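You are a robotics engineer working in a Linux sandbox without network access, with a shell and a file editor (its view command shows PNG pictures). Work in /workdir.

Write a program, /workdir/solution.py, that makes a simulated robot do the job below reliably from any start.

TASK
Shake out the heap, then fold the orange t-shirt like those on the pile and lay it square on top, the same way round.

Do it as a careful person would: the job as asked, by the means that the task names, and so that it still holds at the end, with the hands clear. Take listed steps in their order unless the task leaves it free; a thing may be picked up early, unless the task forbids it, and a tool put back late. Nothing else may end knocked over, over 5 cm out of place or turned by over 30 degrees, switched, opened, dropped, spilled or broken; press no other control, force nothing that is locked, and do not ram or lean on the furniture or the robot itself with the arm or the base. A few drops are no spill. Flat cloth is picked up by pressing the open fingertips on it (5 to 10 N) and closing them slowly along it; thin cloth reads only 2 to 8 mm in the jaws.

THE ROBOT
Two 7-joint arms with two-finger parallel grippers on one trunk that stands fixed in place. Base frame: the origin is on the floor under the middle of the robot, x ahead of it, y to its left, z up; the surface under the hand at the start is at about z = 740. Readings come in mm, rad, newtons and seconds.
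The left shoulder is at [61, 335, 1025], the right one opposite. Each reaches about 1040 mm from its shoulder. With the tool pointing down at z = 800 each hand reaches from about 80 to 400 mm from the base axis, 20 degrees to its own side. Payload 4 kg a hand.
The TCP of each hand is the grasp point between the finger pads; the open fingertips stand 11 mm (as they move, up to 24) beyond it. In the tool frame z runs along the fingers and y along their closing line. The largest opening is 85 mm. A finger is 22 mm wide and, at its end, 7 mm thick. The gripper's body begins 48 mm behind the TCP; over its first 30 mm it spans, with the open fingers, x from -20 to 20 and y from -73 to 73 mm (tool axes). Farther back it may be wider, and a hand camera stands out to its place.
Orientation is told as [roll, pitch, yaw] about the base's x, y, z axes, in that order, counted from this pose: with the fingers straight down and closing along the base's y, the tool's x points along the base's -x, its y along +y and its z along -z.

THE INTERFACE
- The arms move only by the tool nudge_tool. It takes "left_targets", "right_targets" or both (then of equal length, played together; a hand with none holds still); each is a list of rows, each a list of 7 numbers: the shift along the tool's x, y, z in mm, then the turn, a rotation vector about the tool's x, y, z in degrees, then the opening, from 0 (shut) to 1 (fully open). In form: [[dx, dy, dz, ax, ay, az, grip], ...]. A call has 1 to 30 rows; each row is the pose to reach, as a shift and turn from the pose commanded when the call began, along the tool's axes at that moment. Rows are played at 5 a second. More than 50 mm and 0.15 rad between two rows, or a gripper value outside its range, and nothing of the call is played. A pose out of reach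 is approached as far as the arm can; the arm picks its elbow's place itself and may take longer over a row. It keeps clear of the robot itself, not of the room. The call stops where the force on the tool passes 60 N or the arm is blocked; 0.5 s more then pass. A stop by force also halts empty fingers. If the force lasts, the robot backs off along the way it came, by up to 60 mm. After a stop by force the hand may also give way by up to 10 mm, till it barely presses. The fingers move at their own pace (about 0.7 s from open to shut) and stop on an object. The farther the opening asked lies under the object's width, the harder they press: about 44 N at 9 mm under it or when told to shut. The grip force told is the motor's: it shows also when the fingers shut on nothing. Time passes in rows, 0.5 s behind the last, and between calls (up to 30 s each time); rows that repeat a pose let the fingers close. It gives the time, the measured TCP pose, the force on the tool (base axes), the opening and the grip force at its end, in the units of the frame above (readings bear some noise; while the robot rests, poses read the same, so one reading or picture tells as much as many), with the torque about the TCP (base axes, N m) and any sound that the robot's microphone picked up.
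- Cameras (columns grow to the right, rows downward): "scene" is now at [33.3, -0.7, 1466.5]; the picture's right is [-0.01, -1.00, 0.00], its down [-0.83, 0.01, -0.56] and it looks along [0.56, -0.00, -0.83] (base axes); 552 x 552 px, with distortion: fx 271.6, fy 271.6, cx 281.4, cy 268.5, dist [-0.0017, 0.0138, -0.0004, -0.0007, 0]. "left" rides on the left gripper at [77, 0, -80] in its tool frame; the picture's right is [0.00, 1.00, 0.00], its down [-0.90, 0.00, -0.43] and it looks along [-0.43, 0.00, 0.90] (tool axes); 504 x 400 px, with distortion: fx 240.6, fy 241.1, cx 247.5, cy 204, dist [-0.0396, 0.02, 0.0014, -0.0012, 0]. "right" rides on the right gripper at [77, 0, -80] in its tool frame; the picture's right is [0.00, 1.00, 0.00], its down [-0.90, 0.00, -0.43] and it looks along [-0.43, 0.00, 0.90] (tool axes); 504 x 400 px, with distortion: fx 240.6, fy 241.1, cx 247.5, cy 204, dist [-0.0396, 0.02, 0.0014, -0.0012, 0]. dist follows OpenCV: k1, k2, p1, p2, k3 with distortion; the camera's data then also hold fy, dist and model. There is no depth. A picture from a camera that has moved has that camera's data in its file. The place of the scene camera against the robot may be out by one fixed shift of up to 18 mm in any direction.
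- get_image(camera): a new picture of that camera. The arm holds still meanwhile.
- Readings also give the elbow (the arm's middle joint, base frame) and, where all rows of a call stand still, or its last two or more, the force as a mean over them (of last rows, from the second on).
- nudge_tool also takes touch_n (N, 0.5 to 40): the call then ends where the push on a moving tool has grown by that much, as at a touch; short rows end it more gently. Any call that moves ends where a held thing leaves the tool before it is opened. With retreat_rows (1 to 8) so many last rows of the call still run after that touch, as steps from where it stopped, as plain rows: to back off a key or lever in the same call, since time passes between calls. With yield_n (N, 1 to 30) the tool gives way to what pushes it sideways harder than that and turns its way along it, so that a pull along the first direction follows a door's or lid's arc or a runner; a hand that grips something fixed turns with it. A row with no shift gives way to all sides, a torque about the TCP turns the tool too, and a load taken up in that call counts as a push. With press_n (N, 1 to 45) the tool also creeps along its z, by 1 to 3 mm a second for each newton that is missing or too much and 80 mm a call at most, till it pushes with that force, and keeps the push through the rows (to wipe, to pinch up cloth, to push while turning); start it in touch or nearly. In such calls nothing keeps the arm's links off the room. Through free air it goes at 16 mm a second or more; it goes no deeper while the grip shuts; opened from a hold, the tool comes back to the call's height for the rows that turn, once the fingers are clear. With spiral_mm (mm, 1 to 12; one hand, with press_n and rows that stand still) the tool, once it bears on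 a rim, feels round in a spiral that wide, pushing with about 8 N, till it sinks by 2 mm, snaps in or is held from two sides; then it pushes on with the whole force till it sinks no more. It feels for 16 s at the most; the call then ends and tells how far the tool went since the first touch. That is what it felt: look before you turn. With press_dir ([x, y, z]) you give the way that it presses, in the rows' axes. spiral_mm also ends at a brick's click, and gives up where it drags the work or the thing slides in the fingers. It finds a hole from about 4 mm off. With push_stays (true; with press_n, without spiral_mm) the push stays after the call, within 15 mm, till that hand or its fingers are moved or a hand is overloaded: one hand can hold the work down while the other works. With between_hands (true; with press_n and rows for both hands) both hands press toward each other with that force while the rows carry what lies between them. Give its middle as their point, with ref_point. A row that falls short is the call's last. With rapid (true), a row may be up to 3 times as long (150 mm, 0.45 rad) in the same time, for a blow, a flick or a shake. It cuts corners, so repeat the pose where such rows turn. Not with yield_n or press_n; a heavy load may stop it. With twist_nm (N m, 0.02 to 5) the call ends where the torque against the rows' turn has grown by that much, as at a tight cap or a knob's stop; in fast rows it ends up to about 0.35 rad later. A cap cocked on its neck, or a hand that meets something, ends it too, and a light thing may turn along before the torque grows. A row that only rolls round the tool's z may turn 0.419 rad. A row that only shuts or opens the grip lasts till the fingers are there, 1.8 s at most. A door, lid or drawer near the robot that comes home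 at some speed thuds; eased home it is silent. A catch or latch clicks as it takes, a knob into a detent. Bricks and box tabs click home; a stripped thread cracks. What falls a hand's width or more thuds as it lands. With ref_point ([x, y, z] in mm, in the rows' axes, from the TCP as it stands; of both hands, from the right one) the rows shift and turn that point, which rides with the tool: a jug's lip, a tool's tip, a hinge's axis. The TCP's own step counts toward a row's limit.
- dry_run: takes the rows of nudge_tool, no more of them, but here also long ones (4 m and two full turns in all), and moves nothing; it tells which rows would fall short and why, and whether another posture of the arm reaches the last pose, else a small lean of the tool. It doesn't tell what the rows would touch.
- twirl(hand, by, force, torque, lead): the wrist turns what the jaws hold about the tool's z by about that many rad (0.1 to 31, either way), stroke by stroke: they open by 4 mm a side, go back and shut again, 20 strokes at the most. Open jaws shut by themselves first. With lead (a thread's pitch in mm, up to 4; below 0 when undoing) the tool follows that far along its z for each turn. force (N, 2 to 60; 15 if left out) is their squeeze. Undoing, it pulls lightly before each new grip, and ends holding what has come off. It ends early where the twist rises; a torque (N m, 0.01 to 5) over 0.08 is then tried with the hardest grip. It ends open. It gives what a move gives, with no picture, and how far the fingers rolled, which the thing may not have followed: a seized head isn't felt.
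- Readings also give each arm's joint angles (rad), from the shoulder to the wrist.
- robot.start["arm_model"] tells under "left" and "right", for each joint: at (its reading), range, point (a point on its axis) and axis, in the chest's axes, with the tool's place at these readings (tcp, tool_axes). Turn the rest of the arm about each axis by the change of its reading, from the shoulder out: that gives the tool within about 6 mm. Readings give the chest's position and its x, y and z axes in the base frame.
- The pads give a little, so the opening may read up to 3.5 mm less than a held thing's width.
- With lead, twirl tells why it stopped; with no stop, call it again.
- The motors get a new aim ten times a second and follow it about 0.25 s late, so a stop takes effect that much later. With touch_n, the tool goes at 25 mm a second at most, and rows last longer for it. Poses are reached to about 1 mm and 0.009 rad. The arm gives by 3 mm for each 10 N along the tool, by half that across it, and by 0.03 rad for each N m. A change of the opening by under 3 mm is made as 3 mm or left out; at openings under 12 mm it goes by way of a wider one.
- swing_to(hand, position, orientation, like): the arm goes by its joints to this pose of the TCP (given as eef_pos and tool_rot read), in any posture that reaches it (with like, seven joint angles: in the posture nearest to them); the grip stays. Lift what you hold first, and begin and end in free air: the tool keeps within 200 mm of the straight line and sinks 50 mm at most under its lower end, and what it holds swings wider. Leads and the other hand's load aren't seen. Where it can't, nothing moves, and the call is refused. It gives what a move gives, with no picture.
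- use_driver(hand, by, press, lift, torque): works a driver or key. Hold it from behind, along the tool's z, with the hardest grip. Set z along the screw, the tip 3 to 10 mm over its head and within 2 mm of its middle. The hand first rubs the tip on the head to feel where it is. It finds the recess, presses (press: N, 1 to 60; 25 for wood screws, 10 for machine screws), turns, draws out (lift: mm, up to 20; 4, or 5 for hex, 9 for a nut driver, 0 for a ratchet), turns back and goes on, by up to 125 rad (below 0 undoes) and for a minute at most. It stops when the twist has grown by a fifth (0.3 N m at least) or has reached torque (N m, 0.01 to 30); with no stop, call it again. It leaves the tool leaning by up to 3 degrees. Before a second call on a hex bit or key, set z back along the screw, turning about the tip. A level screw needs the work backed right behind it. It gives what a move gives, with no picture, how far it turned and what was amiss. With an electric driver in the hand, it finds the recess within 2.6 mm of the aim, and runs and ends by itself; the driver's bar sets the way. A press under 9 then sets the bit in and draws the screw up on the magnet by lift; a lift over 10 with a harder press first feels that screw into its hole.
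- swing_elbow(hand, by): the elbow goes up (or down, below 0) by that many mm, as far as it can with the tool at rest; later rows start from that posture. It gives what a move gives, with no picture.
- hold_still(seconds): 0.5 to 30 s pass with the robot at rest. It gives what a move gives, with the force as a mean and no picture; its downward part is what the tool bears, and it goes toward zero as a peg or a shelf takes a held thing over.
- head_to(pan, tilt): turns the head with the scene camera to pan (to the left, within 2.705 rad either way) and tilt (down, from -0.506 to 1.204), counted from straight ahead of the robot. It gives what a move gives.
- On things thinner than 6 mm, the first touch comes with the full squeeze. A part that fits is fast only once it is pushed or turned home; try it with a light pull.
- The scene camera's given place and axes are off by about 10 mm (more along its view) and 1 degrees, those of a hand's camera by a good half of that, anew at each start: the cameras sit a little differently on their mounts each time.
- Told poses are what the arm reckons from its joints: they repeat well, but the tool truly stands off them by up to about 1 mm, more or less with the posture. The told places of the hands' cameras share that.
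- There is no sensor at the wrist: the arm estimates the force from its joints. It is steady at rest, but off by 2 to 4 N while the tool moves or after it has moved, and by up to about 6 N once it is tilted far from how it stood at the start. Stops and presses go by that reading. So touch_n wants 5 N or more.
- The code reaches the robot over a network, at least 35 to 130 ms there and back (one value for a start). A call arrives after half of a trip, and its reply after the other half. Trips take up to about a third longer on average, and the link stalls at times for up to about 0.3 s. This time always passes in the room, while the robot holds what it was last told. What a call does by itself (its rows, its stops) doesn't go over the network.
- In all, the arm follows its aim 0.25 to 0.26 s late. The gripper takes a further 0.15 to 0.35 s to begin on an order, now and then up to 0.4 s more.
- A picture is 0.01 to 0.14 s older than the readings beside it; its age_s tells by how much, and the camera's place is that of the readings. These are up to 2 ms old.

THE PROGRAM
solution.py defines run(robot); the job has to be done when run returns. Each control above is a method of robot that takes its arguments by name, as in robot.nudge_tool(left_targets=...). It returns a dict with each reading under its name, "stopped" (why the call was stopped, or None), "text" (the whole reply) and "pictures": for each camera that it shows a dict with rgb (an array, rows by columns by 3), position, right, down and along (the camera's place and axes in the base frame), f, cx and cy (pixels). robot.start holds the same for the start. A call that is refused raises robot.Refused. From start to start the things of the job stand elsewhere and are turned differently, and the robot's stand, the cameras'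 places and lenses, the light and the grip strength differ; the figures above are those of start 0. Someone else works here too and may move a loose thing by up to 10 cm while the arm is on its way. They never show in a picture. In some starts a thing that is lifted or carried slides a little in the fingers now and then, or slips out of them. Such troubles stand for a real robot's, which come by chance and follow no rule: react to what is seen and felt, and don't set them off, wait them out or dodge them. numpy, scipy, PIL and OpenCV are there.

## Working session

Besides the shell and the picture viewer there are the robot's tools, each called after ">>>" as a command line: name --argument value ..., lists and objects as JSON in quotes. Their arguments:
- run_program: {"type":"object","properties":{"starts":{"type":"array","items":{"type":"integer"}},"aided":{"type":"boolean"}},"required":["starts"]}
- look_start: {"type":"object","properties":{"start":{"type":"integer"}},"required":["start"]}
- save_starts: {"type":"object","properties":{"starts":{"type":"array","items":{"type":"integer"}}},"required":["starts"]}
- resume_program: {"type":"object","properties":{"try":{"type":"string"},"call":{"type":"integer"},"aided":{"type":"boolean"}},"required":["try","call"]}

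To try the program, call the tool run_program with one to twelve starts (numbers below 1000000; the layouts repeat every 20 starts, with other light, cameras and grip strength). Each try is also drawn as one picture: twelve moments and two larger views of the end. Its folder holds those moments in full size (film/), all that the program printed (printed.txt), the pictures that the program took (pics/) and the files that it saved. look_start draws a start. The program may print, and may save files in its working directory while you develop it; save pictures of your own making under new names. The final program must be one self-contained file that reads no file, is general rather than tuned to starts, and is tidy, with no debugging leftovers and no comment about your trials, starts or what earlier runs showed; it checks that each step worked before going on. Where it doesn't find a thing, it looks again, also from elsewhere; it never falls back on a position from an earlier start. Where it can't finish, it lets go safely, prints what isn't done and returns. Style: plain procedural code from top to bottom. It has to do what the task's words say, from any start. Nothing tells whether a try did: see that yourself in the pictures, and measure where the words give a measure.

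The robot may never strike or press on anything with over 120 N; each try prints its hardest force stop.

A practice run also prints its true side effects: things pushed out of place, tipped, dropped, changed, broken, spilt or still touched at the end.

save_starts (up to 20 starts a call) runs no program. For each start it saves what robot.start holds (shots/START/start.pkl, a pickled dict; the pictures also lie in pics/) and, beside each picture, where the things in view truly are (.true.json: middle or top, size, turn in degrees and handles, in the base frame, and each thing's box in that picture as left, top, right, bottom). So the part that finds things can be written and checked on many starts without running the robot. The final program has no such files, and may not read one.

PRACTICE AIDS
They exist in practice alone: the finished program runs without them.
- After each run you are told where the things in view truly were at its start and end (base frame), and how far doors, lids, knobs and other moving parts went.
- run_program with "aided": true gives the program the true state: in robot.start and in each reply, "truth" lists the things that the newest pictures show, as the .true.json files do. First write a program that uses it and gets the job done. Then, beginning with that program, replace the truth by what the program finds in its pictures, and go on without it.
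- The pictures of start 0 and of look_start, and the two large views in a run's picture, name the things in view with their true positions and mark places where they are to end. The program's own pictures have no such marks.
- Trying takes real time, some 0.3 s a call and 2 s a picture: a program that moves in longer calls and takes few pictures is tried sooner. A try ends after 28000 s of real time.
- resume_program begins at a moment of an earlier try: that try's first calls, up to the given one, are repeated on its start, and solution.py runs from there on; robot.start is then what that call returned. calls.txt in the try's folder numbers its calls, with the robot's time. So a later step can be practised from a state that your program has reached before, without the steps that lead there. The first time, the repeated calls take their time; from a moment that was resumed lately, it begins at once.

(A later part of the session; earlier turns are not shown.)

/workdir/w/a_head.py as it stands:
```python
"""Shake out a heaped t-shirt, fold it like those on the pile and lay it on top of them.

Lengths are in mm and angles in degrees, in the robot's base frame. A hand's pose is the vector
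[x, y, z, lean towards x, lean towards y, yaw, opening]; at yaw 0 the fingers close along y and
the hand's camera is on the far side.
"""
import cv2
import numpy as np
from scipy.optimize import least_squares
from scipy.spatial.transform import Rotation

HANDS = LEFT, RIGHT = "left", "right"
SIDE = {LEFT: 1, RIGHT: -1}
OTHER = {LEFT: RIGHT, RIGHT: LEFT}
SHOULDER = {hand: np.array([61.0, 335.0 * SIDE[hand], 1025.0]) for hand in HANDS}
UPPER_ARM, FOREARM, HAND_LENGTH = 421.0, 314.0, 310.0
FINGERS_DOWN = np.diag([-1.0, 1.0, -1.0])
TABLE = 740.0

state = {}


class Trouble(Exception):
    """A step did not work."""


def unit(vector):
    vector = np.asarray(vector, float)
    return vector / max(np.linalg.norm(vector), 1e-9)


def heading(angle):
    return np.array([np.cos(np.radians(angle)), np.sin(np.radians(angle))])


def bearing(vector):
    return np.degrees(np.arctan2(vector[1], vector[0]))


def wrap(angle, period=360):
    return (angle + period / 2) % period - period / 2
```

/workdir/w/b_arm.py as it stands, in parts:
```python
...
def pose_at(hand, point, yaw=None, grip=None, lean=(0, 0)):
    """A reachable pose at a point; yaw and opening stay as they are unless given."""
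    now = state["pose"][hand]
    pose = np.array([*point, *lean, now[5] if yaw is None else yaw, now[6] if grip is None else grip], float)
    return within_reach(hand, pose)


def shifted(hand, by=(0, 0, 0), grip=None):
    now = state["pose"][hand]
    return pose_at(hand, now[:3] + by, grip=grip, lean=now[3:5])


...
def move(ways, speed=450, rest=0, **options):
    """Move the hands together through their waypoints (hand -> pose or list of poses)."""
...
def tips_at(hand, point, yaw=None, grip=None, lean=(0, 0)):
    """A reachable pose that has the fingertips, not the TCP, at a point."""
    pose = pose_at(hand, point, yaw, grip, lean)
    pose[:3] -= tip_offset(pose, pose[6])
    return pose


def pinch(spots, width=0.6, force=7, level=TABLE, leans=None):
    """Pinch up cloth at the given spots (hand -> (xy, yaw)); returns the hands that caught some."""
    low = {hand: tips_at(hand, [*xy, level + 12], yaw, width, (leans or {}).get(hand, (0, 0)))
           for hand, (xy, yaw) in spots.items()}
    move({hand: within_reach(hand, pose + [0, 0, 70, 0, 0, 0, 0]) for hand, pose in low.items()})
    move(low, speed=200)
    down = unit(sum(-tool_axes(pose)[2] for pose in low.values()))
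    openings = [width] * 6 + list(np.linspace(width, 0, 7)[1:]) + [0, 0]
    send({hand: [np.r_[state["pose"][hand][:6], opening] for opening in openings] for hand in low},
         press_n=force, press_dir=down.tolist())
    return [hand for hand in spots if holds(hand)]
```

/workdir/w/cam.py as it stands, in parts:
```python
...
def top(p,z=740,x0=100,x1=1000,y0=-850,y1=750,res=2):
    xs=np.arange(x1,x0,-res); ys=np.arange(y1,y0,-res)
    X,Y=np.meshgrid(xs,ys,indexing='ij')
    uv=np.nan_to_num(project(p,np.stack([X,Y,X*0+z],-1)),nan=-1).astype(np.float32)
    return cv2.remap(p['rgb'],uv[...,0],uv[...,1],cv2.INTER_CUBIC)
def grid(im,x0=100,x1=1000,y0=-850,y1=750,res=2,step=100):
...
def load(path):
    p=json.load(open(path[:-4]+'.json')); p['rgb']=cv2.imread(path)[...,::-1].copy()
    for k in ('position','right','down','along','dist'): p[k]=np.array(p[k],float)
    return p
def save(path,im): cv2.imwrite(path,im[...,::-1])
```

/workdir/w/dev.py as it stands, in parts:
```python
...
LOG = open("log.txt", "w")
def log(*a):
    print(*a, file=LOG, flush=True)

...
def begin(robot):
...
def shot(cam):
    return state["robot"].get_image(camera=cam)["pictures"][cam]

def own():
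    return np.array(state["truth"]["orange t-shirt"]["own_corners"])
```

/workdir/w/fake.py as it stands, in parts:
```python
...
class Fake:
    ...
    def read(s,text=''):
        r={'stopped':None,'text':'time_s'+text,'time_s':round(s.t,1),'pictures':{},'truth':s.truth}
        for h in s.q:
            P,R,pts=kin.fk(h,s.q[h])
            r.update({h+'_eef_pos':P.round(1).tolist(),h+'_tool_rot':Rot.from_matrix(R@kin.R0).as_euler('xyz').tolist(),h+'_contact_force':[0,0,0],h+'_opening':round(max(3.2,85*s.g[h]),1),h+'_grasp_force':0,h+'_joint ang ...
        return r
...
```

View /workdir/runs/006_start6/film.png

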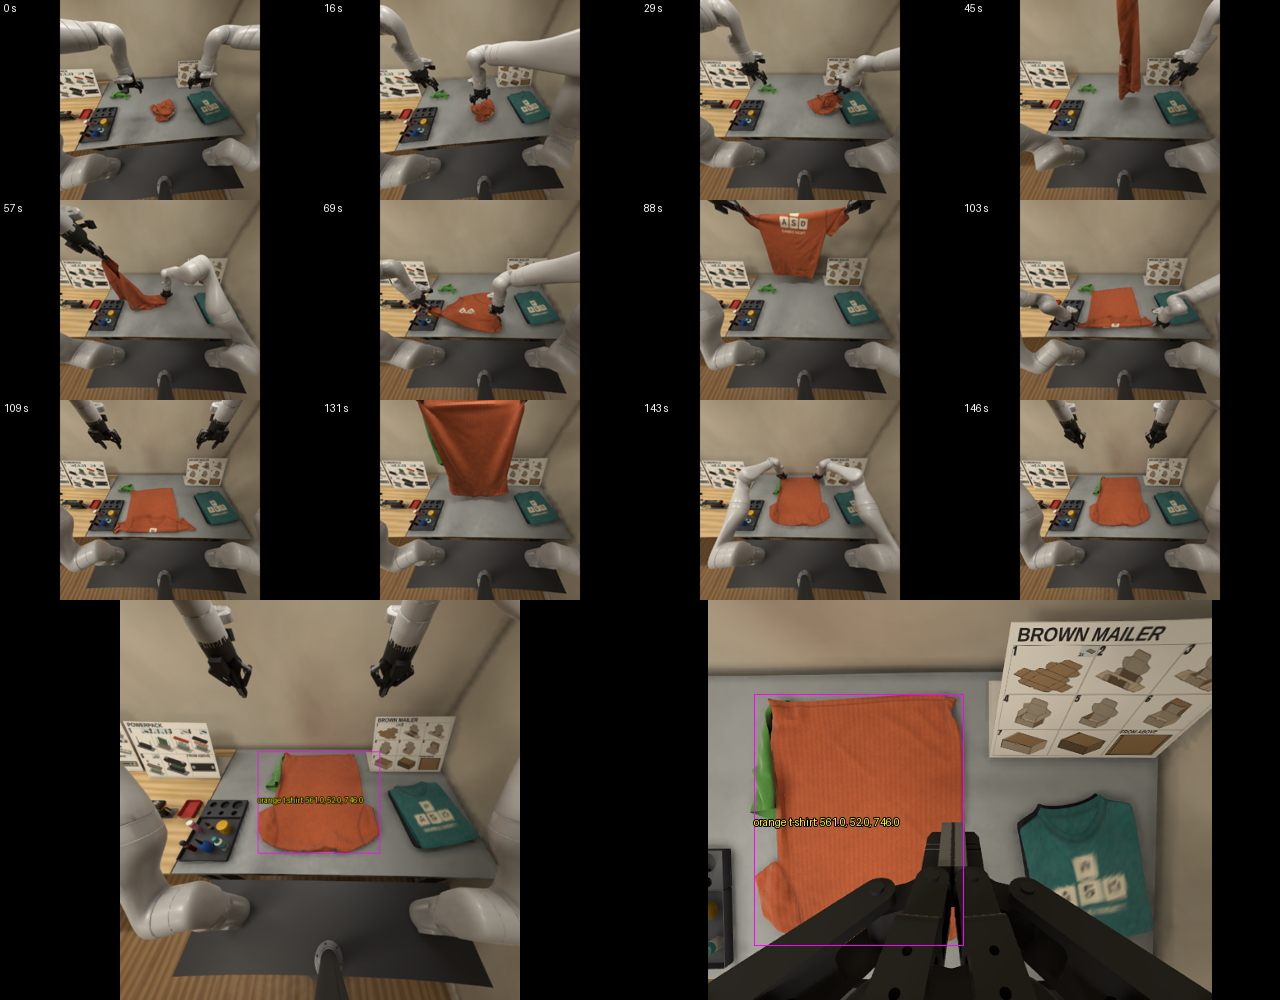

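```bash
cd /workdir/runs/006_start6; ls . film pics; cat log.txt; cat calls.txt | tail -20
```

```text
.:
c001_scene.json
c001_scene.png
c005_left.json
c005_left.png
c006_right.json
c006_right.png
c011_scene.json
c011_scene.png
c015_scene.json
c015_scene.png
c016_left.json
c016_left.png
c017_right.json
c017_right.png
calls.txt
film
film.png
log.txt
pics
printed.txt
solution.py

film:
00_0s.png
01_16s.png
02_29s.png
03_45s.png
04_57s.png
05_69s.png
06_88s.png
07_103s.png
08_109s.png
09_131s.png
10_143s.png
11_146s.png

pics:
062_right.json
062_right.png
063_scene.json
063_scene.png
068_left.json
068_left.png
069_right.json
069_right.png
075_scene.json
075_scene.png
080_scene.json
080_scene.png
081_left.json
081_left.png
082_right.json
082_right.png
#1 [None|2] shot<run shot scene own [[674, 365, 759], [719, -94, 742], [256, -251, 755], [279, 397, 761]] neck [358.0, 83.0, 746.0] open 0.72 top 772.0
#2 [110.8|5] pinch<grab |l [657, 345, 843, 0, 0, 5] F[0, 1, 0] o51.2 g0 |r [697, -75, 843, 0, 0, 5] F[-1, 0, 0] o50.7 g0
#3 [111.8|14] pinch<grab |l [657, 345, 772, 0, 0, 5] F[1, -2, 1] o51.2 g0 |r [698, -74, 772, 0, 0, 5] F[-1, -1, 1] o50.7 g0
#4 [122.3|255] pinch<grab |l [658, 343, 767, 0, 0, 5] F[1, -3, 6] o8.1 g4 |r [698, -70, 766, 0, 1, 6] F[-1, 1, 7] o7.6 g5
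spots {'left': (array([656. , 345.1]), np.float64(5.599339336520572)), 'right': (array([697. , -74.1]), np.float64(5.599339336520572))} ['left', 'right']
#5 [None|259] shot<grab shot left own [[679, 350, 761], [718, -73, 751], [256, -251, 755], [279, 396, 760]] neck [358.0, 83.0, 746.0] open 0.7 top 773.0
#6 [None|264] shot<grab shot right own [[679, 350, 761], [718, -73, 751], [256, -251, 755], [279, 396, 760]] neck [358.0, 83.0, 746.0] open 0.7 top 773.0
#7 [124.2|316] run<_run_code |l [618, 267, 1144, 3, -1, 0] F[1, 0, -1] o4.5 g36 |r [620, -148, 1144, 7, 2, 0] F[1, 1, -1] o3.6 g35
#8 [125.5|350] run<_run_code |l [559, 274, 1446, 44, -6, 0] F[3, -2, -2] o4.5 g36 |r [561, -156, 1443, 45, 17, 0] F[3, 3, -2] o3.6 g35
#9 [131.2|457] run<_run_code |l [559, 274, 1445, 45, -6, 0] F[1, -4, -1] o4.5 g36 |r [560, -155, 1444, 45, 17, 0] F[3, 2, -2] o3.6 g35
#10 [135.5|549] lay<run |l [269, 275, 1415, 37, -11, 0] F[1, -2, -1] o4.5 g36 |r [270, -156, 1414, 27, 23, 0] F[2, 3, -1] o3.6 g35
#11 [None|553] shot<lay shot scene own [[291, 277, 1423], [295, -154, 1409], [285, -169, 863], [291, 303, 859]] neck [271.0, 49.0, 764.0] open 0.12 top 1432.0
#12 [140.9|668] lay<run |l [879, 271, 771, 23, -2, 0] F[-2, -1, 7] o4.5 g36 |r [879, -153, 768, 25, 6, 0] F[1, 3, 5] o3.6 g34
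#13 [143.2|719] let_go<lay |l [879, 269, 772, 23, -3, 0] F[0, 0, -1] o38.4 g0 |r [878, -152, 768, 25, 6, 1] F[2, 0, 1] o38.4 g0
#14 [145.8|740] survey<run |l [640, 293, 1244, 20, 0, 0] F[1, 0, -1] o0.0 g32 |r [640, -174, 1243, 24, 1, 0] F[0, 0, -1] o0.0 g32
#15 [None|742] shot<survey shot scene own [[910, 283, 771], [908, -172, 751], [398, -179, 741], [395, 293, 741]] neck [276.0, 39.0, 743.0] open 0.9 top 783.0
#16 [None|743] shot<survey shot left own [[910, 283, 771], [908, -172, 751], [398, -179, 741], [395, 293, 741]] neck [276.0, 39.0, 743.0] open 0.9 top 783.0
#17 [None|743] shot<survey shot right own [[910, 283, 771], [908, -172, 751], [398, -179, 741], [395, 293, 741]] neck [276.0, 39.0, 743.0] open 0.9 top 783.0
43 108.7 s get_image
44 108.8 s get_image
45 108.8 s get_image
46 109.0 s get_image
47 110.8 s nudge_tool
48 111.8 s nudge_tool
49 122.3 s nudge_tool
50 122.3 s get_image
51 122.5 s get_image
52 124.2 s nudge_tool
53 125.5 s nudge_tool
54 131.2 s nudge_tool
55 135.5 s nudge_tool
56 135.7 s get_image
57 140.9 s nudge_tool
58 143.2 s nudge_tool
59 145.8 s nudge_tool
60 145.9 s get_image
61 146.0 s get_image
62 146.1 s get_image
```

```bash
cd /workdir/runs/006_start6; cat ../../w/sheet.py; cat ../../w/cam.py; python3 ../../w/sheet.py /workdir/w/t.png 3 504 c001_scene.png c005_left.png c006_right.png c011_scene.png c015_scene.png c016_left.png
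```

```text
import sys,glob,cv2,numpy as np,os
# usage: sheet.py out cols size files...
out,cols,size=sys.argv[1],int(sys.argv[2]),int(sys.argv[3])
ims=[]
for f in sys.argv[4:]:
    a=cv2.imread(f); s=size/max(a.shape[:2]); a=cv2.resize(a,None,fx=s,fy=s,interpolation=cv2.INTER_AREA if s<1 else cv2.INTER_CUBIC)
    b=np.zeros((size,size,3),np.uint8); b[:a.shape[0],:a.shape[1]]=a[:size,:size]
    parts=f.split('/'); lab=[p for p in parts if 'start' in p][:1]+[parts[-1][:-4]]
    cv2.putText(b,' '.join(lab),(3,12),0,0.42,(0,255,255),1); ims.append(b)
while len(ims)%cols: ims.append(ims[0]*0)
cv2.imwrite(out,np.vstack([np.hstack(ims[i:i+cols]) for i in range(0,len(ims),cols)]))
import numpy as np, cv2, json, pickle
def project(p, P):
    P=np.asarray(P,float); d=P-np.asarray(p['position'])
    x=d@np.asarray(p['right']); y=d@np.asarray(p['down']); z=d@np.asarray(p['along'])
    z=np.where(z>1,z,np.nan)
    x=x/z;y=y/z;k1,k2,p1,p2,k3=p['dist'];r2=x*x+y*y
    s=1+k1*r2+k2*r2*r2+k3*r2**3
    xd=x*s+2*p1*x*y+p2*(r2+2*x*x); yd=y*s+p1*(r2+2*y*y)+2*p2*x*y
    return np.stack([p['f']*xd+p['cx'],p['fy']*yd+p['cy']],-1)
def top(p,z=740,x0=100,x1=1000,y0=-850,y1=750,res=2):
    xs=np.arange(x1,x0,-res); ys=np.arange(y1,y0,-res)
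    X,Y=np.meshgrid(xs,ys,indexing='ij')
    uv=np.nan_to_num(project(p,np.stack([X,Y,X*0+z],-1)),nan=-1).astype(np.float32)
    return cv2.remap(p['rgb'],uv[...,0],uv[...,1],cv2.INTER_CUBIC)
def grid(im,x0=100,x1=1000,y0=-850,y1=750,res=2,step=100):
    im=im.copy()
    for x in range(int(np.ceil(x0/step))*step,int(x1)+1,step):
        r=int((x1-x)/res); cv2.line(im,(0,r),(8,r),(255,255,0),1); cv2.putText(im,str(x),(10,r+4),0,0.35,(255,255,0),1)
        for y in range(int(np.ceil(y0/step))*step,int(y1)+1,step):
            cv2.circle(im,(int((y1-y)/res),r),1,(255,255,0),-1)
    for y in range(int(np.ceil(y0/step))*step,int(y1)+1,step):
        c=int((y1-y)/res); cv2.putText(im,str(y),(c-12,im.shape[0]-4),0,0.35,(255,255,0),1)
    return im
def load(path):
    p=json.load(open(path[:-4]+'.json')); p['rgb']=cv2.imread(path)[...,::-1].copy()
    for k in ('position','right','down','along','dist'): p[k]=np.array(p[k],float)
    return p
def save(path,im): cv2.imwrite(path,im[...,::-1])
```

View /workdir/w/t.png

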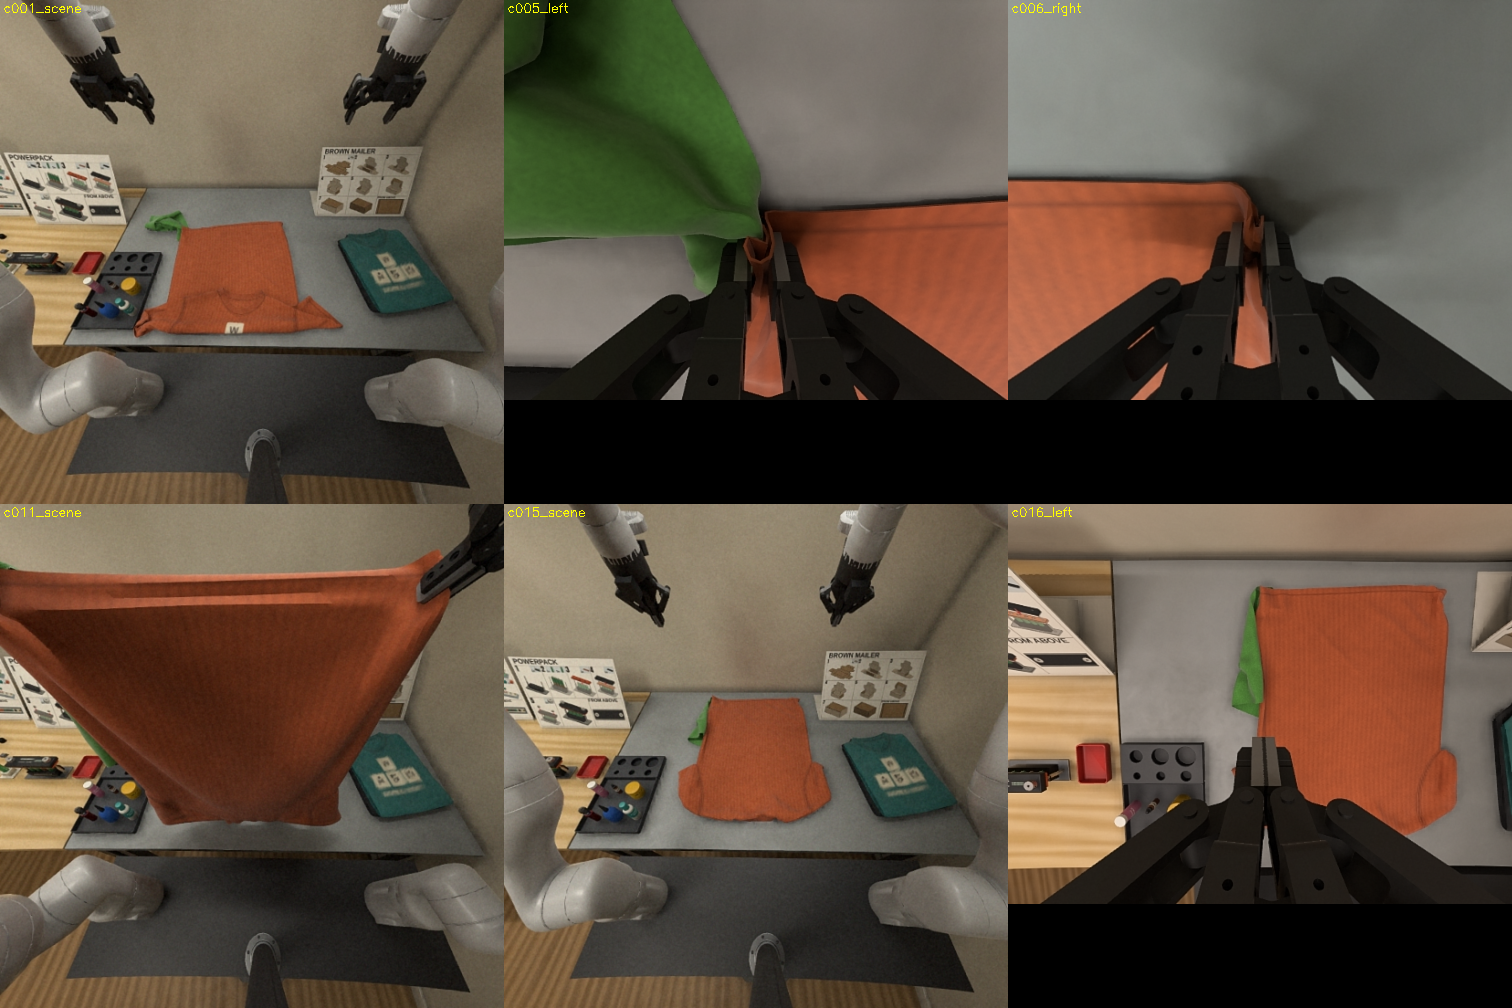

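```bash
cd /workdir/w; cat > t1.py <<'E'
from cam import *
ims=[]
for f in ['c015_scene','c016_left','c017_right']:
    p=load(f'../runs/006_start6/{f}.png')
    k=dict(x0=180,x1=1000,y0=-350,y1=450,res=1.5)
    ims.append(grid(top(p,743,**k),**k))
save('t.png',np.hstack(ims))
E
python3 t1.py; python3 - <<'E'
import json,glob
for s in range(20):
    t=json.load(open(glob.glob(f'/workdir/shots/{s}/pics/*scene.true.json')[0]))
    t=t if isinstance(t,list) else t.get('things',t)
    print(s,[(x['name'][:12],x.get('middle'),x.get('turn_deg',x.get('turn'))) for x in t if 'teal' in x['name'] or 'cloth' in x['name'] or 'orange' in x['name']])
print(t)
E
```

```text
0 [('orange t-shi', None, None), ('folded teal ', None, None)]
1 [('orange t-shi', None, None), ('folded teal ', None, None)]
2 [('orange t-shi', None, None), ('folded teal ', None, None)]
3 [('orange t-shi', None, None), ('folded teal ', None, None)]
4 [('orange t-shi', None, None), ('folded teal ', None, None)]
5 [('orange t-shi', None, None), ('folded teal ', None, None)]
6 [('orange t-shi', None, None), ('folded teal ', None, None)]
7 [('orange t-shi', None, None), ('folded teal ', None, None)]
8 [('orange t-shi', None, None), ('folded teal ', None, None), ('green cloth', None, None)]
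9 [('orange t-shi', None, None)]
10 [('orange t-shi', None, None), ('folded teal ', None, None)]
11 [('orange t-shi', None, None), ('folded teal ', None, None)]
12 [('orange t-shi', None, None), ('folded teal ', None, None)]
13 [('orange t-shi', None, None), ('folded teal ', None, None)]
14 [('orange t-shi', None, None), ('folded teal ', None, None)]
15 [('orange t-shi', None, None), ('folded teal ', None, None)]
16 [('orange t-shi', None, None), ('folded teal ', None, None)]
17 [('orange t-shi', None, None)]
18 [('orange t-shi', None, None), ('folded teal ', None, None)]
19 [('orange t-shi', None, None), ('folded teal ', None, None)]
[{'name': 'orange t-shirt', 'centre': [454.0, -54.0, 784.0], 'corners': [[345.0, 17.0, 750.0], [390.0, -130.0, 802.0], [543.0, -125.0, 743.0], [519.0, 91.0, 747.0]], 'top_z': 884.0, 'own_corners': [[547.0, -47.0, 743.0], [443.0, -73.0, 742.0], [534.0, 71.0, 752.0], [522.0, -114.0, 741.0]], 'lies_open': 0.12, 'neck': [344.0, -23.0, 744.0], 'box': [235, 236, 301, 301]}, {'name': 'folded teal t-shirt', 'centre': [484.0, -431.0, 769.0], 'size': [286.0, 372.0, 20.0], 'yaw': -71.0, 'tilt': 0, 'foot_top_z': [760.0, 779.0], 'box': [320, 210, 430, 297]}, {'name': 'folded black t-shirt', 'centre': [495.0, -424.0, 749.0], 'size': [286.0, 372.0, 20.0], 'yaw': -74.0, 'tilt': 0, 'foot_top_z': [736.0, 762.0], 'box': [318, 227, 423, 298]}]
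```

View /workdir/w/t.png

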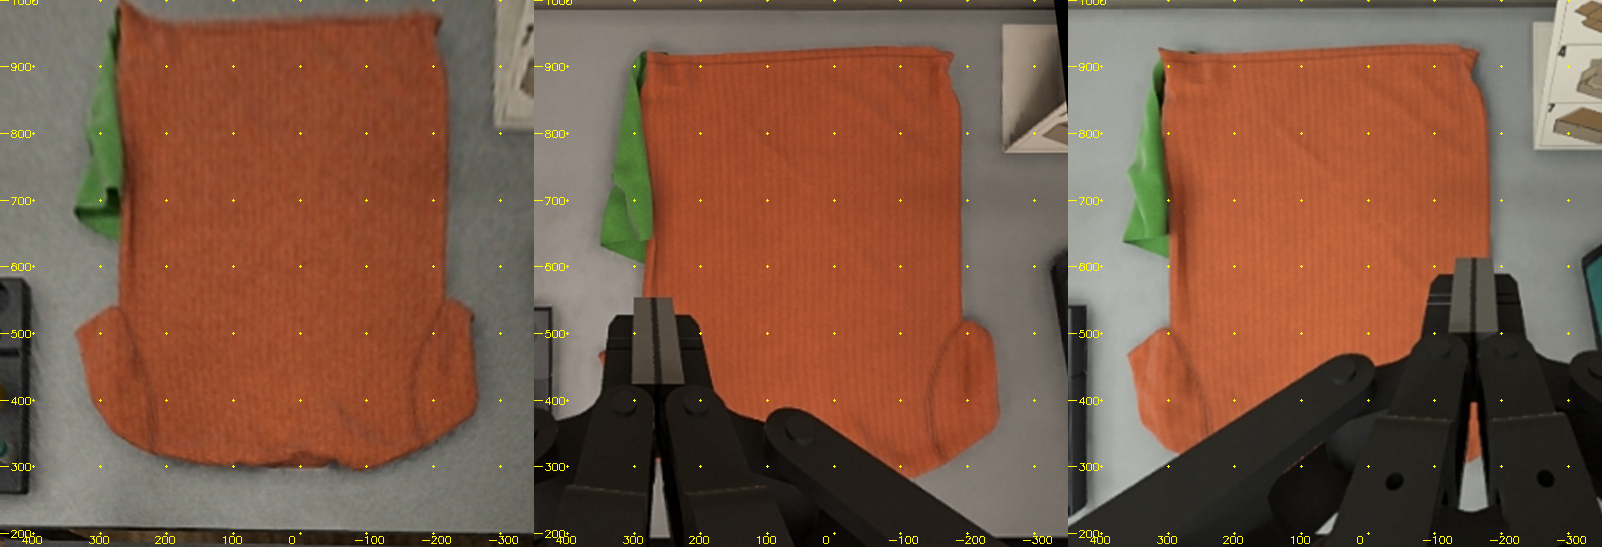

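```bash
cd /workdir/w; cat kin.py; python3 - <<'E'
import pickle
d=pickle.load(open('/workdir/shots/6/start.pkl','rb'))
for h in ('left','right'):
    print(h,[j['range'] for j in d['arm_model'][h]['joints']] if 'joints' in d['arm_model'][h] else d['arm_model'][h])
E
ls tmp; grep -n "J \[" ../runs/005_start6/printed.txt | tail -3; tail -12 ../runs/005_start6/printed.txt | cut -c1-250
```

```text
import numpy as np, pickle
from scipy.spatial.transform import Rotation as Rot
from scipy.optimize import least_squares
D=pickle.load(open('/workdir/shots/0/start.pkl','rb'))
AM=D['arm_model']; CH=np.array([0,0,1024.8])
R0=np.diag([-1.,1,-1])
def fk(h,q):
    m=AM[h]; R=np.eye(3); t=np.zeros(3); pts=[]
    for i in range(7):
        p=np.array(m['point'][i]); a=np.array(m['axis'][i]); a/=np.linalg.norm(a)
        pts.append(R@p+t+CH)
        Ri=Rot.from_rotvec(a*(q[i]-m['at'][i])).as_matrix()
        t=t+R@(p-Ri@p); R=R@Ri
    return R@np.array(m['tcp'])+t+CH, R@np.array(m['tool_axes']).T, np.array(pts)
def ik(h,p,R,q0=None,w=0.002):
    m=AM[h]; lo,hi=np.array(m['range']).T
    q0=np.array(m['at']) if q0 is None else np.clip(q0,lo+1e-3,hi-1e-3)
    def f(q):
        P,RR,_=fk(h,q)
        return np.r_[(P-p)/300,Rot.from_matrix(RR@R.T).as_rotvec(),w*(q-q0)]
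    s=least_squares(f,q0,bounds=(lo,hi))
    P,RR,pts=fk(h,s.x)
    return s.x,np.linalg.norm(P-p),np.linalg.norm(Rot.from_matrix(RR@R.T).as_rotvec()),pts
def rpy(r,p,y): return Rot.from_euler('xyz',[r,p,y],degrees=True).as_matrix()@R0
def fkj(h,q):
    m=AM[h]; R=np.eye(3); t=np.zeros(3); pts=[];axs=[]
    for i in range(7):
        p=np.array(m['point'][i]); a=np.array(m['axis'][i]); a/=np.linalg.norm(a)
        pts.append(R@p+t+CH); axs.append(R@a)
        th=q[i]-m['at'][i]; K=np.array([[0,-a[2],a[1]],[a[2],0,-a[0]],[-a[1],a[0],0]])
        Ri=np.eye(3)+np.sin(th)*K+(1-np.cos(th))*K@K
        t=t+R@(p-Ri@p); R=R@Ri
    P=R@np.array(m['tcp'])+t+CH; pts=np.array(pts); axs=np.array(axs)
    return P,R@np.array(m['tool_axes']).T,pts,np.vstack([np.cross(axs,P-pts).T/1000,axs.T])
def track(h,q,p,R,its=6,rest=None,k=0):
    q=np.array(q,float); lo,hi=np.array(AM[h]['range']).T
    for _ in range(its):
        P,RR,pts,J=fkj(h,q)
        e=np.r_[(p-P)/1000,Rot.from_matrix(R@RR.T).as_rotvec()]
        Ji=J.T@np.linalg.inv(J@J.T+1e-5*np.eye(6))
        dq=Ji@e
        if rest is not None: dq+=(np.eye(7)-Ji@J)@(k*(rest-q))
        q=np.clip(q+dq,lo,hi)
    return q
left {'at': [-0.08046, 0.30456, -0.68993, 1.49854, 0.19443, 1.40831, 2.5234], 'range': [[-3.05433, 3.05433], [-2.19911, 2.19911], [-3.05433, 3.05433], [0.03491, 2.53073], [-3.05433, 3.05433], [-2.04204, 2.04204], [-3.05433, 3.05433]], 'point': [[60.0, 330.0, -128.4], [59.6, 335.4, 0.0], [121.9, 346.8, 200.7], [181.3, 346.6, 402.6], [345.5, 222.2, 370.1], [430.6, 161.5, 353.0], [430.5, 161.3, 185.5]], 'axis': [[0.0, 0.0, -1.0], [-0.0804, 0.9968, 0.0], [0.2989, 0.0241, 0.954], [0.5432, 0.8176, -0.1908], [0.8041, -0.572, -0.1618], [0.5796, 0.8149, -0.0001], [-0.0001, -0.0001, -1.0]], 'slides': [False, False, False, False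, False, False, False], 'tcp': [430.4, 161.3, 43.5], 'tool_axes': [[-1.0, 0.0, 0.0001], [0.0, 1.0, -0.0001], [-0.0001, -0.0001, -1.0]]}
right {'at': [-0.71646, 0.562, -1.34233, 1.56626, 0.54978, 1.45176, 2.4836], 'range': [[-3.05433, 3.05433], [-2.19911, 2.19911], [-3.05433, 3.05433], [0.03491, 2.53073], [-3.05433, 3.05433], [-2.04204, 2.04204], [-3.05433, 3.05433]], 'point': [[60.0, -330.0, -128.4], [56.5, -334.1, 0.0], [136.8, -412.5, 178.0], [218.3, -481.6, 359.4], [379.2, -350.5, 338.3], [462.3, -286.0, 326.0], [462.5, -285.7, 158.5]], 'axis': [[0.0, 0.0, 1.0], [0.6567, 0.7541, 0.0], [-0.4018, 0.3499, -0.8462], [-0.4729, 0.712, 0.519], [-0.786, -0.6071, 0.1168], [-0.6113, 0.7914, 0.0], [-0.0015, -0.0012, 1.0]], 'slides': [False, False, False, False, False, False, False], 'tcp': [462.7, -285.5, 16.5], 'tool_axes': [[-1.0, 0.0003, -0.0015], [0.0003, 1.0, 0.0012], [0.0015, 0.0012, -1.0]]}
c001_scene.json
c001_scene.png
c005_left.json
c005_left.png
c006_right.json
c006_right.png
c011_scene.json
c011_scene.png
c015_scene.json
c015_scene.png
c016_left.json
c016_left.png
c017_right.json
c017_right.png
log.txt
84:      J [-0.951, 0.538, -0.819, 2.534, 1.073, 0.433, -0.387] [-0.449, 0.681, -1.084, 2.534, 1.223, 0.63, -1.234] E [177.0, 507.1, 1388.3] [290.9, -450.8, 1355.1]
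86:      J [-0.935, 0.534, -0.81, 2.534, 1.082, 0.435, -0.401] [-0.45, 0.679, -1.08, 2.532, 1.225, 0.628, -1.23] E [179.1, 503.9, 1389.0] [290.1, -451.0, 1356.1]
88:      J [-0.471, 0.489, -1.068, 0.82, 0.586, 1.689, -0.293] [-0.311, 0.579, -1.309, 0.792, 0.846, 1.782, -0.525] E [228.3, 425.0, 1398.9] [271.2, -409.2, 1379.9]
      J [-0.951, 0.538, -0.819, 2.534, 1.073, 0.433, -0.387] [-0.449, 0.681, -1.084, 2.534, 1.223, 0.63, -1.234] E [177.0, 507.1, 1388.3] [290.9, -450.8, 1355.1]
#41 [104.6|990] nudge  | l [271 401 797   0   0 155] F[1.8, -2.9, -0.9] o42.8 g0 | r [ 270 -261  796    0    0  205] F[0.1, -0.7, -0.7] o42.8 g0
      J [-0.935, 0.534, -0.81, 2.534, 1.082, 0.435, -0.401] [-0.45, 0.679, -1.08, 2.532, 1.225, 0.628, -1.23] E [179.1, 503.9, 1389.0] [290.1, -451.0, 1356.1]
#42 [108.6|1006] nudge  | l [ 599  331 1248   20    0  180] F[0.8, 0.3, -0.9] o85.1 g0 | r [ 600 -251 1246   20    0  180] F[1.4, 0.8, -1.1] o84.8 g0
      J [-0.471, 0.489, -1.068, 0.82, 0.586, 1.689, -0.293] [-0.311, 0.579, -1.309, 0.792, 0.846, 1.782, -0.525] E [228.3, 425.0, 1398.9] [271.2, -409.2, 1379.9]
#43 shot scene
   truth [[674.0, 365.0, 759.0], [719.0, -94.0, 742.0], [256.0, -251.0, 755.0], [279.0, 397.0, 761.0]] neck [358.0, 83.0, 746.0] open 0.72
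#44 shot left
   truth [[674.0, 365.0, 759.0], [719.0, -94.0, 742.0], [256.0, -251.0, 755.0], [279.0, 397.0, 761.0]] neck [358.0, 83.0, 746.0] open 0.72
#45 shot right
   truth [[674.0, 365.0, 759.0], [719.0, -94.0, 742.0], [256.0, -251.0, 755.0], [279.0, 397.0, 761.0]] neck [358.0, 83.0, 746.0] open 0.72
real 1009.8443524837494
```

```bash
cd /workdir/w; python3 - <<'E'
import re
s=open('b_arm.py').read()
s=s.replace('''    openings = [width] * 6 + list(np.linspace(width, 0, 7)[1:]) + [0, 0]''','''    openings = [width] * 6 + [width * 0.66, width * 0.33, 0]''')
open('b_arm.py','w').write(s)
E
cat > e5.py <<'E'
def both(f):
    return {h: f(h) for h in HANDS}

def survey(x=520, y=45):
    move(both(lambda h: [shifted(h, (0, 0, 120)), pose_at(h, [x + SIDE[h] * -110 + 60, y + SIDE[h] * 150, 1280], 0, 0, (25, -SIDE[h] * 8))]), speed=600)
    for c in ("scene", LEFT, RIGHT):
        shot(c)

def pair(h, c, ang, half, z, yaw=None):
    p = np.array(c) + SIDE[h] * half * heading(ang + 90)
    return pose_at(h, [*p, z], ang * 0.6 if yaw is None else yaw)

def lay(start, end, ang, half, length):
    start, end = np.array(start, float), np.array(end, float)
    top = TABLE + length + 40
    move(both(lambda h: pair(h, start, ang, half, top)), speed=350, rest=3)
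    move(both(lambda h: [pair(h, start + (end - start) * a, ang, half, TABLE + 34 + (length + 6) * b) for a, b in ((0.12, 0.85), (0.5, 0.4), (0.85, 0.1), (1, 0))]), speed=240)
    move(both(lambda h: shifted(h, grip=0.45)))

def frame():
    K = own(); N = np.array(state["truth"]["orange t-shirt"]["neck"][:2]); M = (K[0, :2] + K[1, :2]) / 2
    u = unit(M - N); v = np.array([-u[1], u[0]])
    return N, M, u, v

def side_fold(far, N, M, u, v, high):
    near = OTHER[far]; s = SIDE[far]; ang = bearing(u)
    base = {far: M - 28 * u, near: N + 135 * u}
    out = {far: 225, near: 268}
    leans = {far: (0, 0), near: -25 * u}
    move({near: pose_at(near, [*(base[near] + s * v * 100), 950], ang, 0.6, leans[near]), far: pose_at(far, [*(base[far] + s * v * 220), 950], ang, 0.6)})
    log(pinch({h: (base[h] + s * out[h] * v, ang) for h in HANDS}, leans=leans))
    shot(far); shot(near)
    def at(h, w, z):
        return tips_at(h, [*(base[h] + s * w * v + (6 if h == far else -6) * u), TABLE + z], lean=leans[h])
    ways = {}
    for h in HANDS:
        r = out[h] - 143
        if high:
            ways[h] = [at(h, out[h] - 50, 55), at(h, 110, r + 30), at(h, 143, r + 2), at(h, 143 - 0.6 * r, 0.6 * r), at(h, 143 - r, 16)]
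        else:
            ways[h] = [at(h, 143 + r * np.cos(a), 8 + 8 * a / np.pi + 0.85 * r * np.sin(a)) for a in np.radians([45, 90, 135, 180])]
    move(ways, speed=160)
    shot("scene"); shot(far)
    move(both(lambda h: shifted(h, grip=0.25)))
    move(both(lambda h: [shifted(h, (*(-s * 25 * v), 2)), shifted(h, (*(-s * 35 * v), 70))]), speed=150)
    move({near: pose_at(near, [400, SIDE[near] * 100, 1000]), far: pose_at(far, [700, SIDE[far] * 250, 1000])}, speed=600)

def stack(N, M, u, v, C, ang):
    L = np.linalg.norm(M - N)
    move(both(lambda h: pose_at(h, [*(N + 20 * u + SIDE[h] * 130 * v), 950], -90 + bearing(u), 0.7)))
    log(pinch(both(lambda h: (N + 30 * u + SIDE[h] * 108 * v, bearing(u) - 90)), width=0.7))
    shot(LEFT); shot(RIGHT)
    def at(h, c, z, a):
        return tips_at(h, [*(c + SIDE[h] * 108 * heading(a + 90)), z], a - 90, lean=(0, -20 if c[1] < -300 else 0))
    a0 = bearing(u); top = 779
    move(both(lambda h: [at(h, N + 150 * u, TABLE + 250, a0), at(h, N + 330 * u, TABLE + 480, a0), at(h, N + 380 * u, TABLE + L + 60, a0)]), speed=300, rest=2)
    shot("scene")
    w = heading(ang); Lh = L - 25; sh = L - 10 - 372 - 186
    move(both(lambda h: at(h, C + (sh + 20) * w, top + Lh + 40, ang)), speed=240, rest=4)
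    shot("scene")
    def way(pts):
        return both(lambda h: [at(h, C + s * w, top + z, ang) for s, z in pts])
    move(way([(sh, Lh), (sh - 40, Lh - 40), (-200, Lh - (sh + 200))]), speed=150)
    shot("scene")
    move(way([(-100, 300), (60, 160), (150, 45), (172, 22)]), speed=150)
    shot("scene"); shot(RIGHT); shot(LEFT)
    move(both(lambda h: shifted(h, grip=0.25)))
    move(both(lambda h: [shifted(h, (*(25 * w), 0)), shifted(h, (*(35 * w), 70))]), speed=150)
    move({LEFT: pose_at(LEFT, [450, 0, 1150], 0), RIGHT: pose_at(RIGHT, [C[0] - 60, C[1], 1200], 0, 0, (10, 0))})
    shot("scene"); shot(RIGHT)

def run(robot):
    robot = begin(robot)
    shot("scene")
    log(pinch({LEFT: ((655, 318), 5), RIGHT: ((697, -74), 5)}, width=0.5))
    move(both(lambda h: [pair(h, [620, 60], 0, 196, 1150), pair(h, [420, 45], 0, 203, 1440)]), speed=400)
    lay([250, 35], [845, 35], 0, 203, 640)
    survey()
    N, M, u, v = frame()
    side_fold(LEFT, N, M, u, v, False)
    shot("scene")
    side_fold(RIGHT, N, M, u, v, True)
    survey()
    stack(N, M, u, v, np.array([483, -487.0]), 12)
E
./mk a_head.py b_arm.py dev.py e5.py; cat > tmp/f5.py <<'E'
import sys; sys.path[:0]=['/workdir','/workdir/w']
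import fake, solution
tr=[{'name':'orange t-shirt','own_corners':[[875,270,741],[875,-195,741],[380,-190,741],[380,280,741]],'neck':[245,38,743],'lies_open':.9,'top_z':760}]
r=fake.Fake(6,q={'left':[-0.471, 0.489, -1.068, 0.82, 0.586, 1.689, -0.293],'right':[-0.311, 0.579, -1.309, 0.792, 0.846, 1.782, -0.525]},truth=tr)
solution.run(r); solution.LOG.close(); print(open('log.txt').read())
E
cd tmp; python3 f5.py | grep -v shot | cut -c1-260
```

```text
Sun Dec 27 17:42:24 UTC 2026
#2 [1.7|0] pinch<run |l [655, 318, 844, 0, 0, 5] F[0, 0, 0] o42.5 g0 |r [697, -74, 844, 0, 0, 5] F[0, 0, 0] o42.5 g0
#3 [2.8|0] pinch<run |l [655, 318, 774, 0, 0, 5] F[0, 0, 0] o42.5 g0 |r [697, -74, 774, 0, 0, 5] F[0, 0, 0] o42.5 g0
#4 [5.3|0] pinch<run |l [655, 318, 774, 0, 0, 5] F[0, 0, 0] o3.2 g0 |r [697, -74, 774, 0, 0, 5] F[0, 0, 0] o3.2 g0
['left', 'right']
#5 [8.0|0] run |l [420, 248, 1440, 35, -8, 0] F[0, 0, 0] o3.2 g0 |r [420, -158, 1440, 32, 16, 0] F[0, 0, 0] o3.2 g0
#6 [9.9|0] lay<run |l [250, 238, 1420, 34, -17, 0] F[0, 0, 0] o3.2 g0 |r [250, -168, 1420, 27, 24, 0] F[0, 0, 0] o3.2 g0
#7 [14.8|0] lay<run |l [845, 238, 774, 17, -2, 0] F[0, 0, 0] o3.2 g0 |r [845, -168, 774, 19, 4, 0] F[0, 0, 0] o3.2 g0
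#8 [15.7|0] lay<run |l [845, 238, 774, 17, -2, 0] F[0, 0, 0] o38.2 g0 |r [845, -168, 774, 19, 4, 0] F[0, 0, 0] o38.2 g0
#9 [17.8|0] survey<run |l [470, 195, 1280, 25, -8, 0] F[0, 0, 0] o3.2 g0 |r [690, -105, 1280, 34, 11, 0] F[0, 0, 0] o3.2 g0
#13 [19.7|1] side_fold<run |l [847, 258, 950, 23, -2, 0] F[0, 0, 0] o51.0 g0 |r [380, 138, 950, -25, 0, 0] F[0, 0, 0] o51.0 g0
#14 [21.0|1] pinch<side_fold |l [852, 263, 845, 19, -2, 0] F[0, 0, 0] o51.0 g0 |r [376, 301, 851, -18, 14, 0] F[0, 0, 0] o51.0 g0
#15 [22.3|1] pinch<side_fold |l [852, 263, 775, 16, -1, 0] F[0, 0, 0] o51.0 g0 |r [376, 301, 781, -19, 13, 0] F[0, 0, 0] o51.0 g0
#16 [24.8|1] pinch<side_fold |l [852, 263, 775, 16, -1, 0] F[0, 0, 0] o3.2 g0 |r [376, 301, 781, -19, 13, 0] F[0, 0, 0] o3.2 g0
['left', 'right']
#19 [28.3|1] side_fold<run |l [854, 102, 783, 23, -7, 0] F[0, 0, 0] o3.2 g0 |r [374, 56, 783, -25, 0, 0] F[0, 0, 0] o3.2 g0
      !! ["gap (22, 'fore', 'fore')"] J [0.1, 1.35, -0.81, 0.6, 0.92, 0.97, -0.57] [0.31, 1.16, -0.89, 1.27, 0.48, 1.28, -1.12]
#22 [29.2|1] side_fold<run |l [854, 102, 783, 23, -7, 0] F[0, 0, 0] o21.2 g0 |r [374, 56, 783, -25, 0, 0] F[0, 0, 0] o21.2 g0
#23 [30.7|1] side_fold<run |l [854, 67, 853, 26, -8, 0] F[0, 0, 0] o21.2 g0 |r [374, 21, 853, -25, 0, 0] F[0, 0, 0] o21.2 g0
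#24 [32.0|1] side_fold<run |l [700, 250, 1000, 0, 0, 0] F[0, 0, 0] o21.2 g0 |r [400, -100, 1000, 0, 0, 0] F[0, 0, 0] o21.2 g0
#26 [33.9|1] side_fold<run |l [380, -62, 950, -25, 0, 0] F[0, 0, 0] o51.0 g0 |r [847, -182, 950, 25, 5, 0] F[0, 0, 0] o51.0 g0
#27 [35.2|1] pinch<side_fold |l [378, -229, 846, -23, -4, 0] F[0, 0, 0] o51.0 g0 |r [851, -189, 846, 21, 4, 0] F[0, 0, 0] o51.0 g0
      !! ["gap (6, 'fore', 'fore')"] J [0.7, 1.28, -0.91, 0.57, 0.47, 1.6, -1.13] [-0.01, 1.25, -0.85, 0.59, 0.89, 1.12, -0.45]
#28 [36.3|1] pinch<side_fold |l [378, -229, 776, -24, -2, 0] F[0, 0, 0] o51.0 g0 |r [851, -189, 776, 18, 3, 0] F[0, 0, 0] o51.0 g0
      !! ["gap (0, 'fore', 'fore')"] J [0.72, 1.39, -0.89, 0.55, 0.49, 1.56, -1.1] [0.02, 1.37, -0.83, 0.52, 0.89, 1.11, -0.42]
#29 [38.8|1] pinch<side_fold |l [378, -229, 776, -24, -2, 0] F[0, 0, 0] o3.2 g0 |r [851, -189, 776, 18, 3, 0] F[0, 0, 0] o3.2 g0
      !! ["gap (0, 'fore', 'fore')"] J [0.72, 1.39, -0.89, 0.55, 0.49, 1.56, -1.1] [0.02, 1.37, -0.83, 0.52, 0.89, 1.11, -0.42]
['left', 'right']
#32 [42.9|1] side_fold<run |l [374, 20, 783, -25, 0, 0] F[0, 0, 0] o3.2 g0 |r [852, -28, 783, 27, 11, 0] F[0, 0, 0] o3.2 g0
      !! ["gap (3, 'fore', 'fore')"] J [0.14, 1.12, -0.92, 1.47, 0.52, 1.22, -1.1] [0.18, 1.35, -0.79, 0.63, 0.95, 0.86, -0.69]
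#35 [43.8|1] side_fold<run |l [374, 20, 783, -25, 0, 0] F[0, 0, 0] o21.2 g0 |r [852, -28, 783, 27, 11, 0] F[0, 0, 0] o21.2 g0
#36 [45.3|1] side_fold<run |l [374, 55, 853, -25, 0, 0] F[0, 0, 0] o21.2 g0 |r [852, 7, 853, 30, 12, 0] F[0, 0, 0] o21.2 g0
#37 [46.6|1] side_fold<run |l [400, 100, 1000, 0, 0, 0] F[0, 0, 0] o21.2 g0 |r [700, -250, 1000, 0, 0, 0] F[0, 0, 0] o21.2 g0
#38 [48.1|1] survey<run |l [470, 195, 1280, 25, -8, 0] F[0, 0, 0] o3.2 g0 |r [690, -105, 1280, 34, 11, 0] F[0, 0, 0] o3.2 g0
#42 [50.4|1] stack<run |l [265, 168, 950, 0, 0, -90] F[0, 0, 0] o59.5 g0 |r [265, -92, 950, 0, 0, -90] F[0, 0, 0] o59.5 g0
#43 [51.5|1] pinch<stack |l [275, 146, 840, 0, 0, -90] F[0, 0, 0] o59.5 g0 |r [275, -70, 840, 0, 0, -90] F[0, 0, 0] o59.5 g0
#44 [52.6|1] pinch<stack |l [275, 146, 770, 0, 0, -90] F[0, 0, 0] o59.5 g0 |r [275, -70, 770, 0, 0, -90] F[0, 0, 0] o59.5 g0
#45 [55.1|1] pinch<stack |l [275, 146, 770, 0, 0, -90] F[0, 0, 0] o3.2 g0 |r [275, -70, 770, 0, 0, -90] F[0, 0, 0] o3.2 g0
['left', 'right']
#48 [59.0|2] stack<run |l [606, 141, 1452, 47, -16, -90] F[0, 0, 0] o3.2 g0 |r [606, -68, 1452, 48, 23, -90] F[0, 0, 0] o3.2 g0
#50 [62.7|2] stack<run |l [528, -345, 1439, 36, -73, -78] F[0, 0, 0] o3.2 g0 |r [572, -570, 1449, 35, -36, -78] F[0, 0, 0] o3.2 g0
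#52 [67.0|2] stack<run |l [265, -418, 1149, 4, -35, -78] F[0, 0, 0] o3.2 g0 |r [312, -636, 1149, 0, -20, -78] F[0, 0, 0] o3.2 g0
#54 [71.5|2] stack<run |l [625, -340, 827, 13, -36, -78] F[0, 0, 0] o3.2 g0 |r [676, -559, 828, 0, -20, -78] F[0, 0, 0] o3.2 g0
#58 [72.4|2] stack<run |l [625, -340, 827, 13, -36, -78] F[0, 0, 0] o21.2 g0 |r [676, -559, 828, 0, -20, -78] F[0, 0, 0] o21.2 g0
#59 [73.9|2] stack<run |l [659, -333, 897, 17, -40, -78] F[0, 0, 0] o21.2 g0 |r [710, -551, 898, 0, -20, -78] F[0, 0, 0] o21.2 g0
#60 [76.2|2] stack<run |l [450, 0, 1150, 0, 0, 0] F[0, 0, 0] o21.2 g0 |r [423, -487, 1200, 10, 0, 0] F[0, 0, 0] o3.2 g0
```

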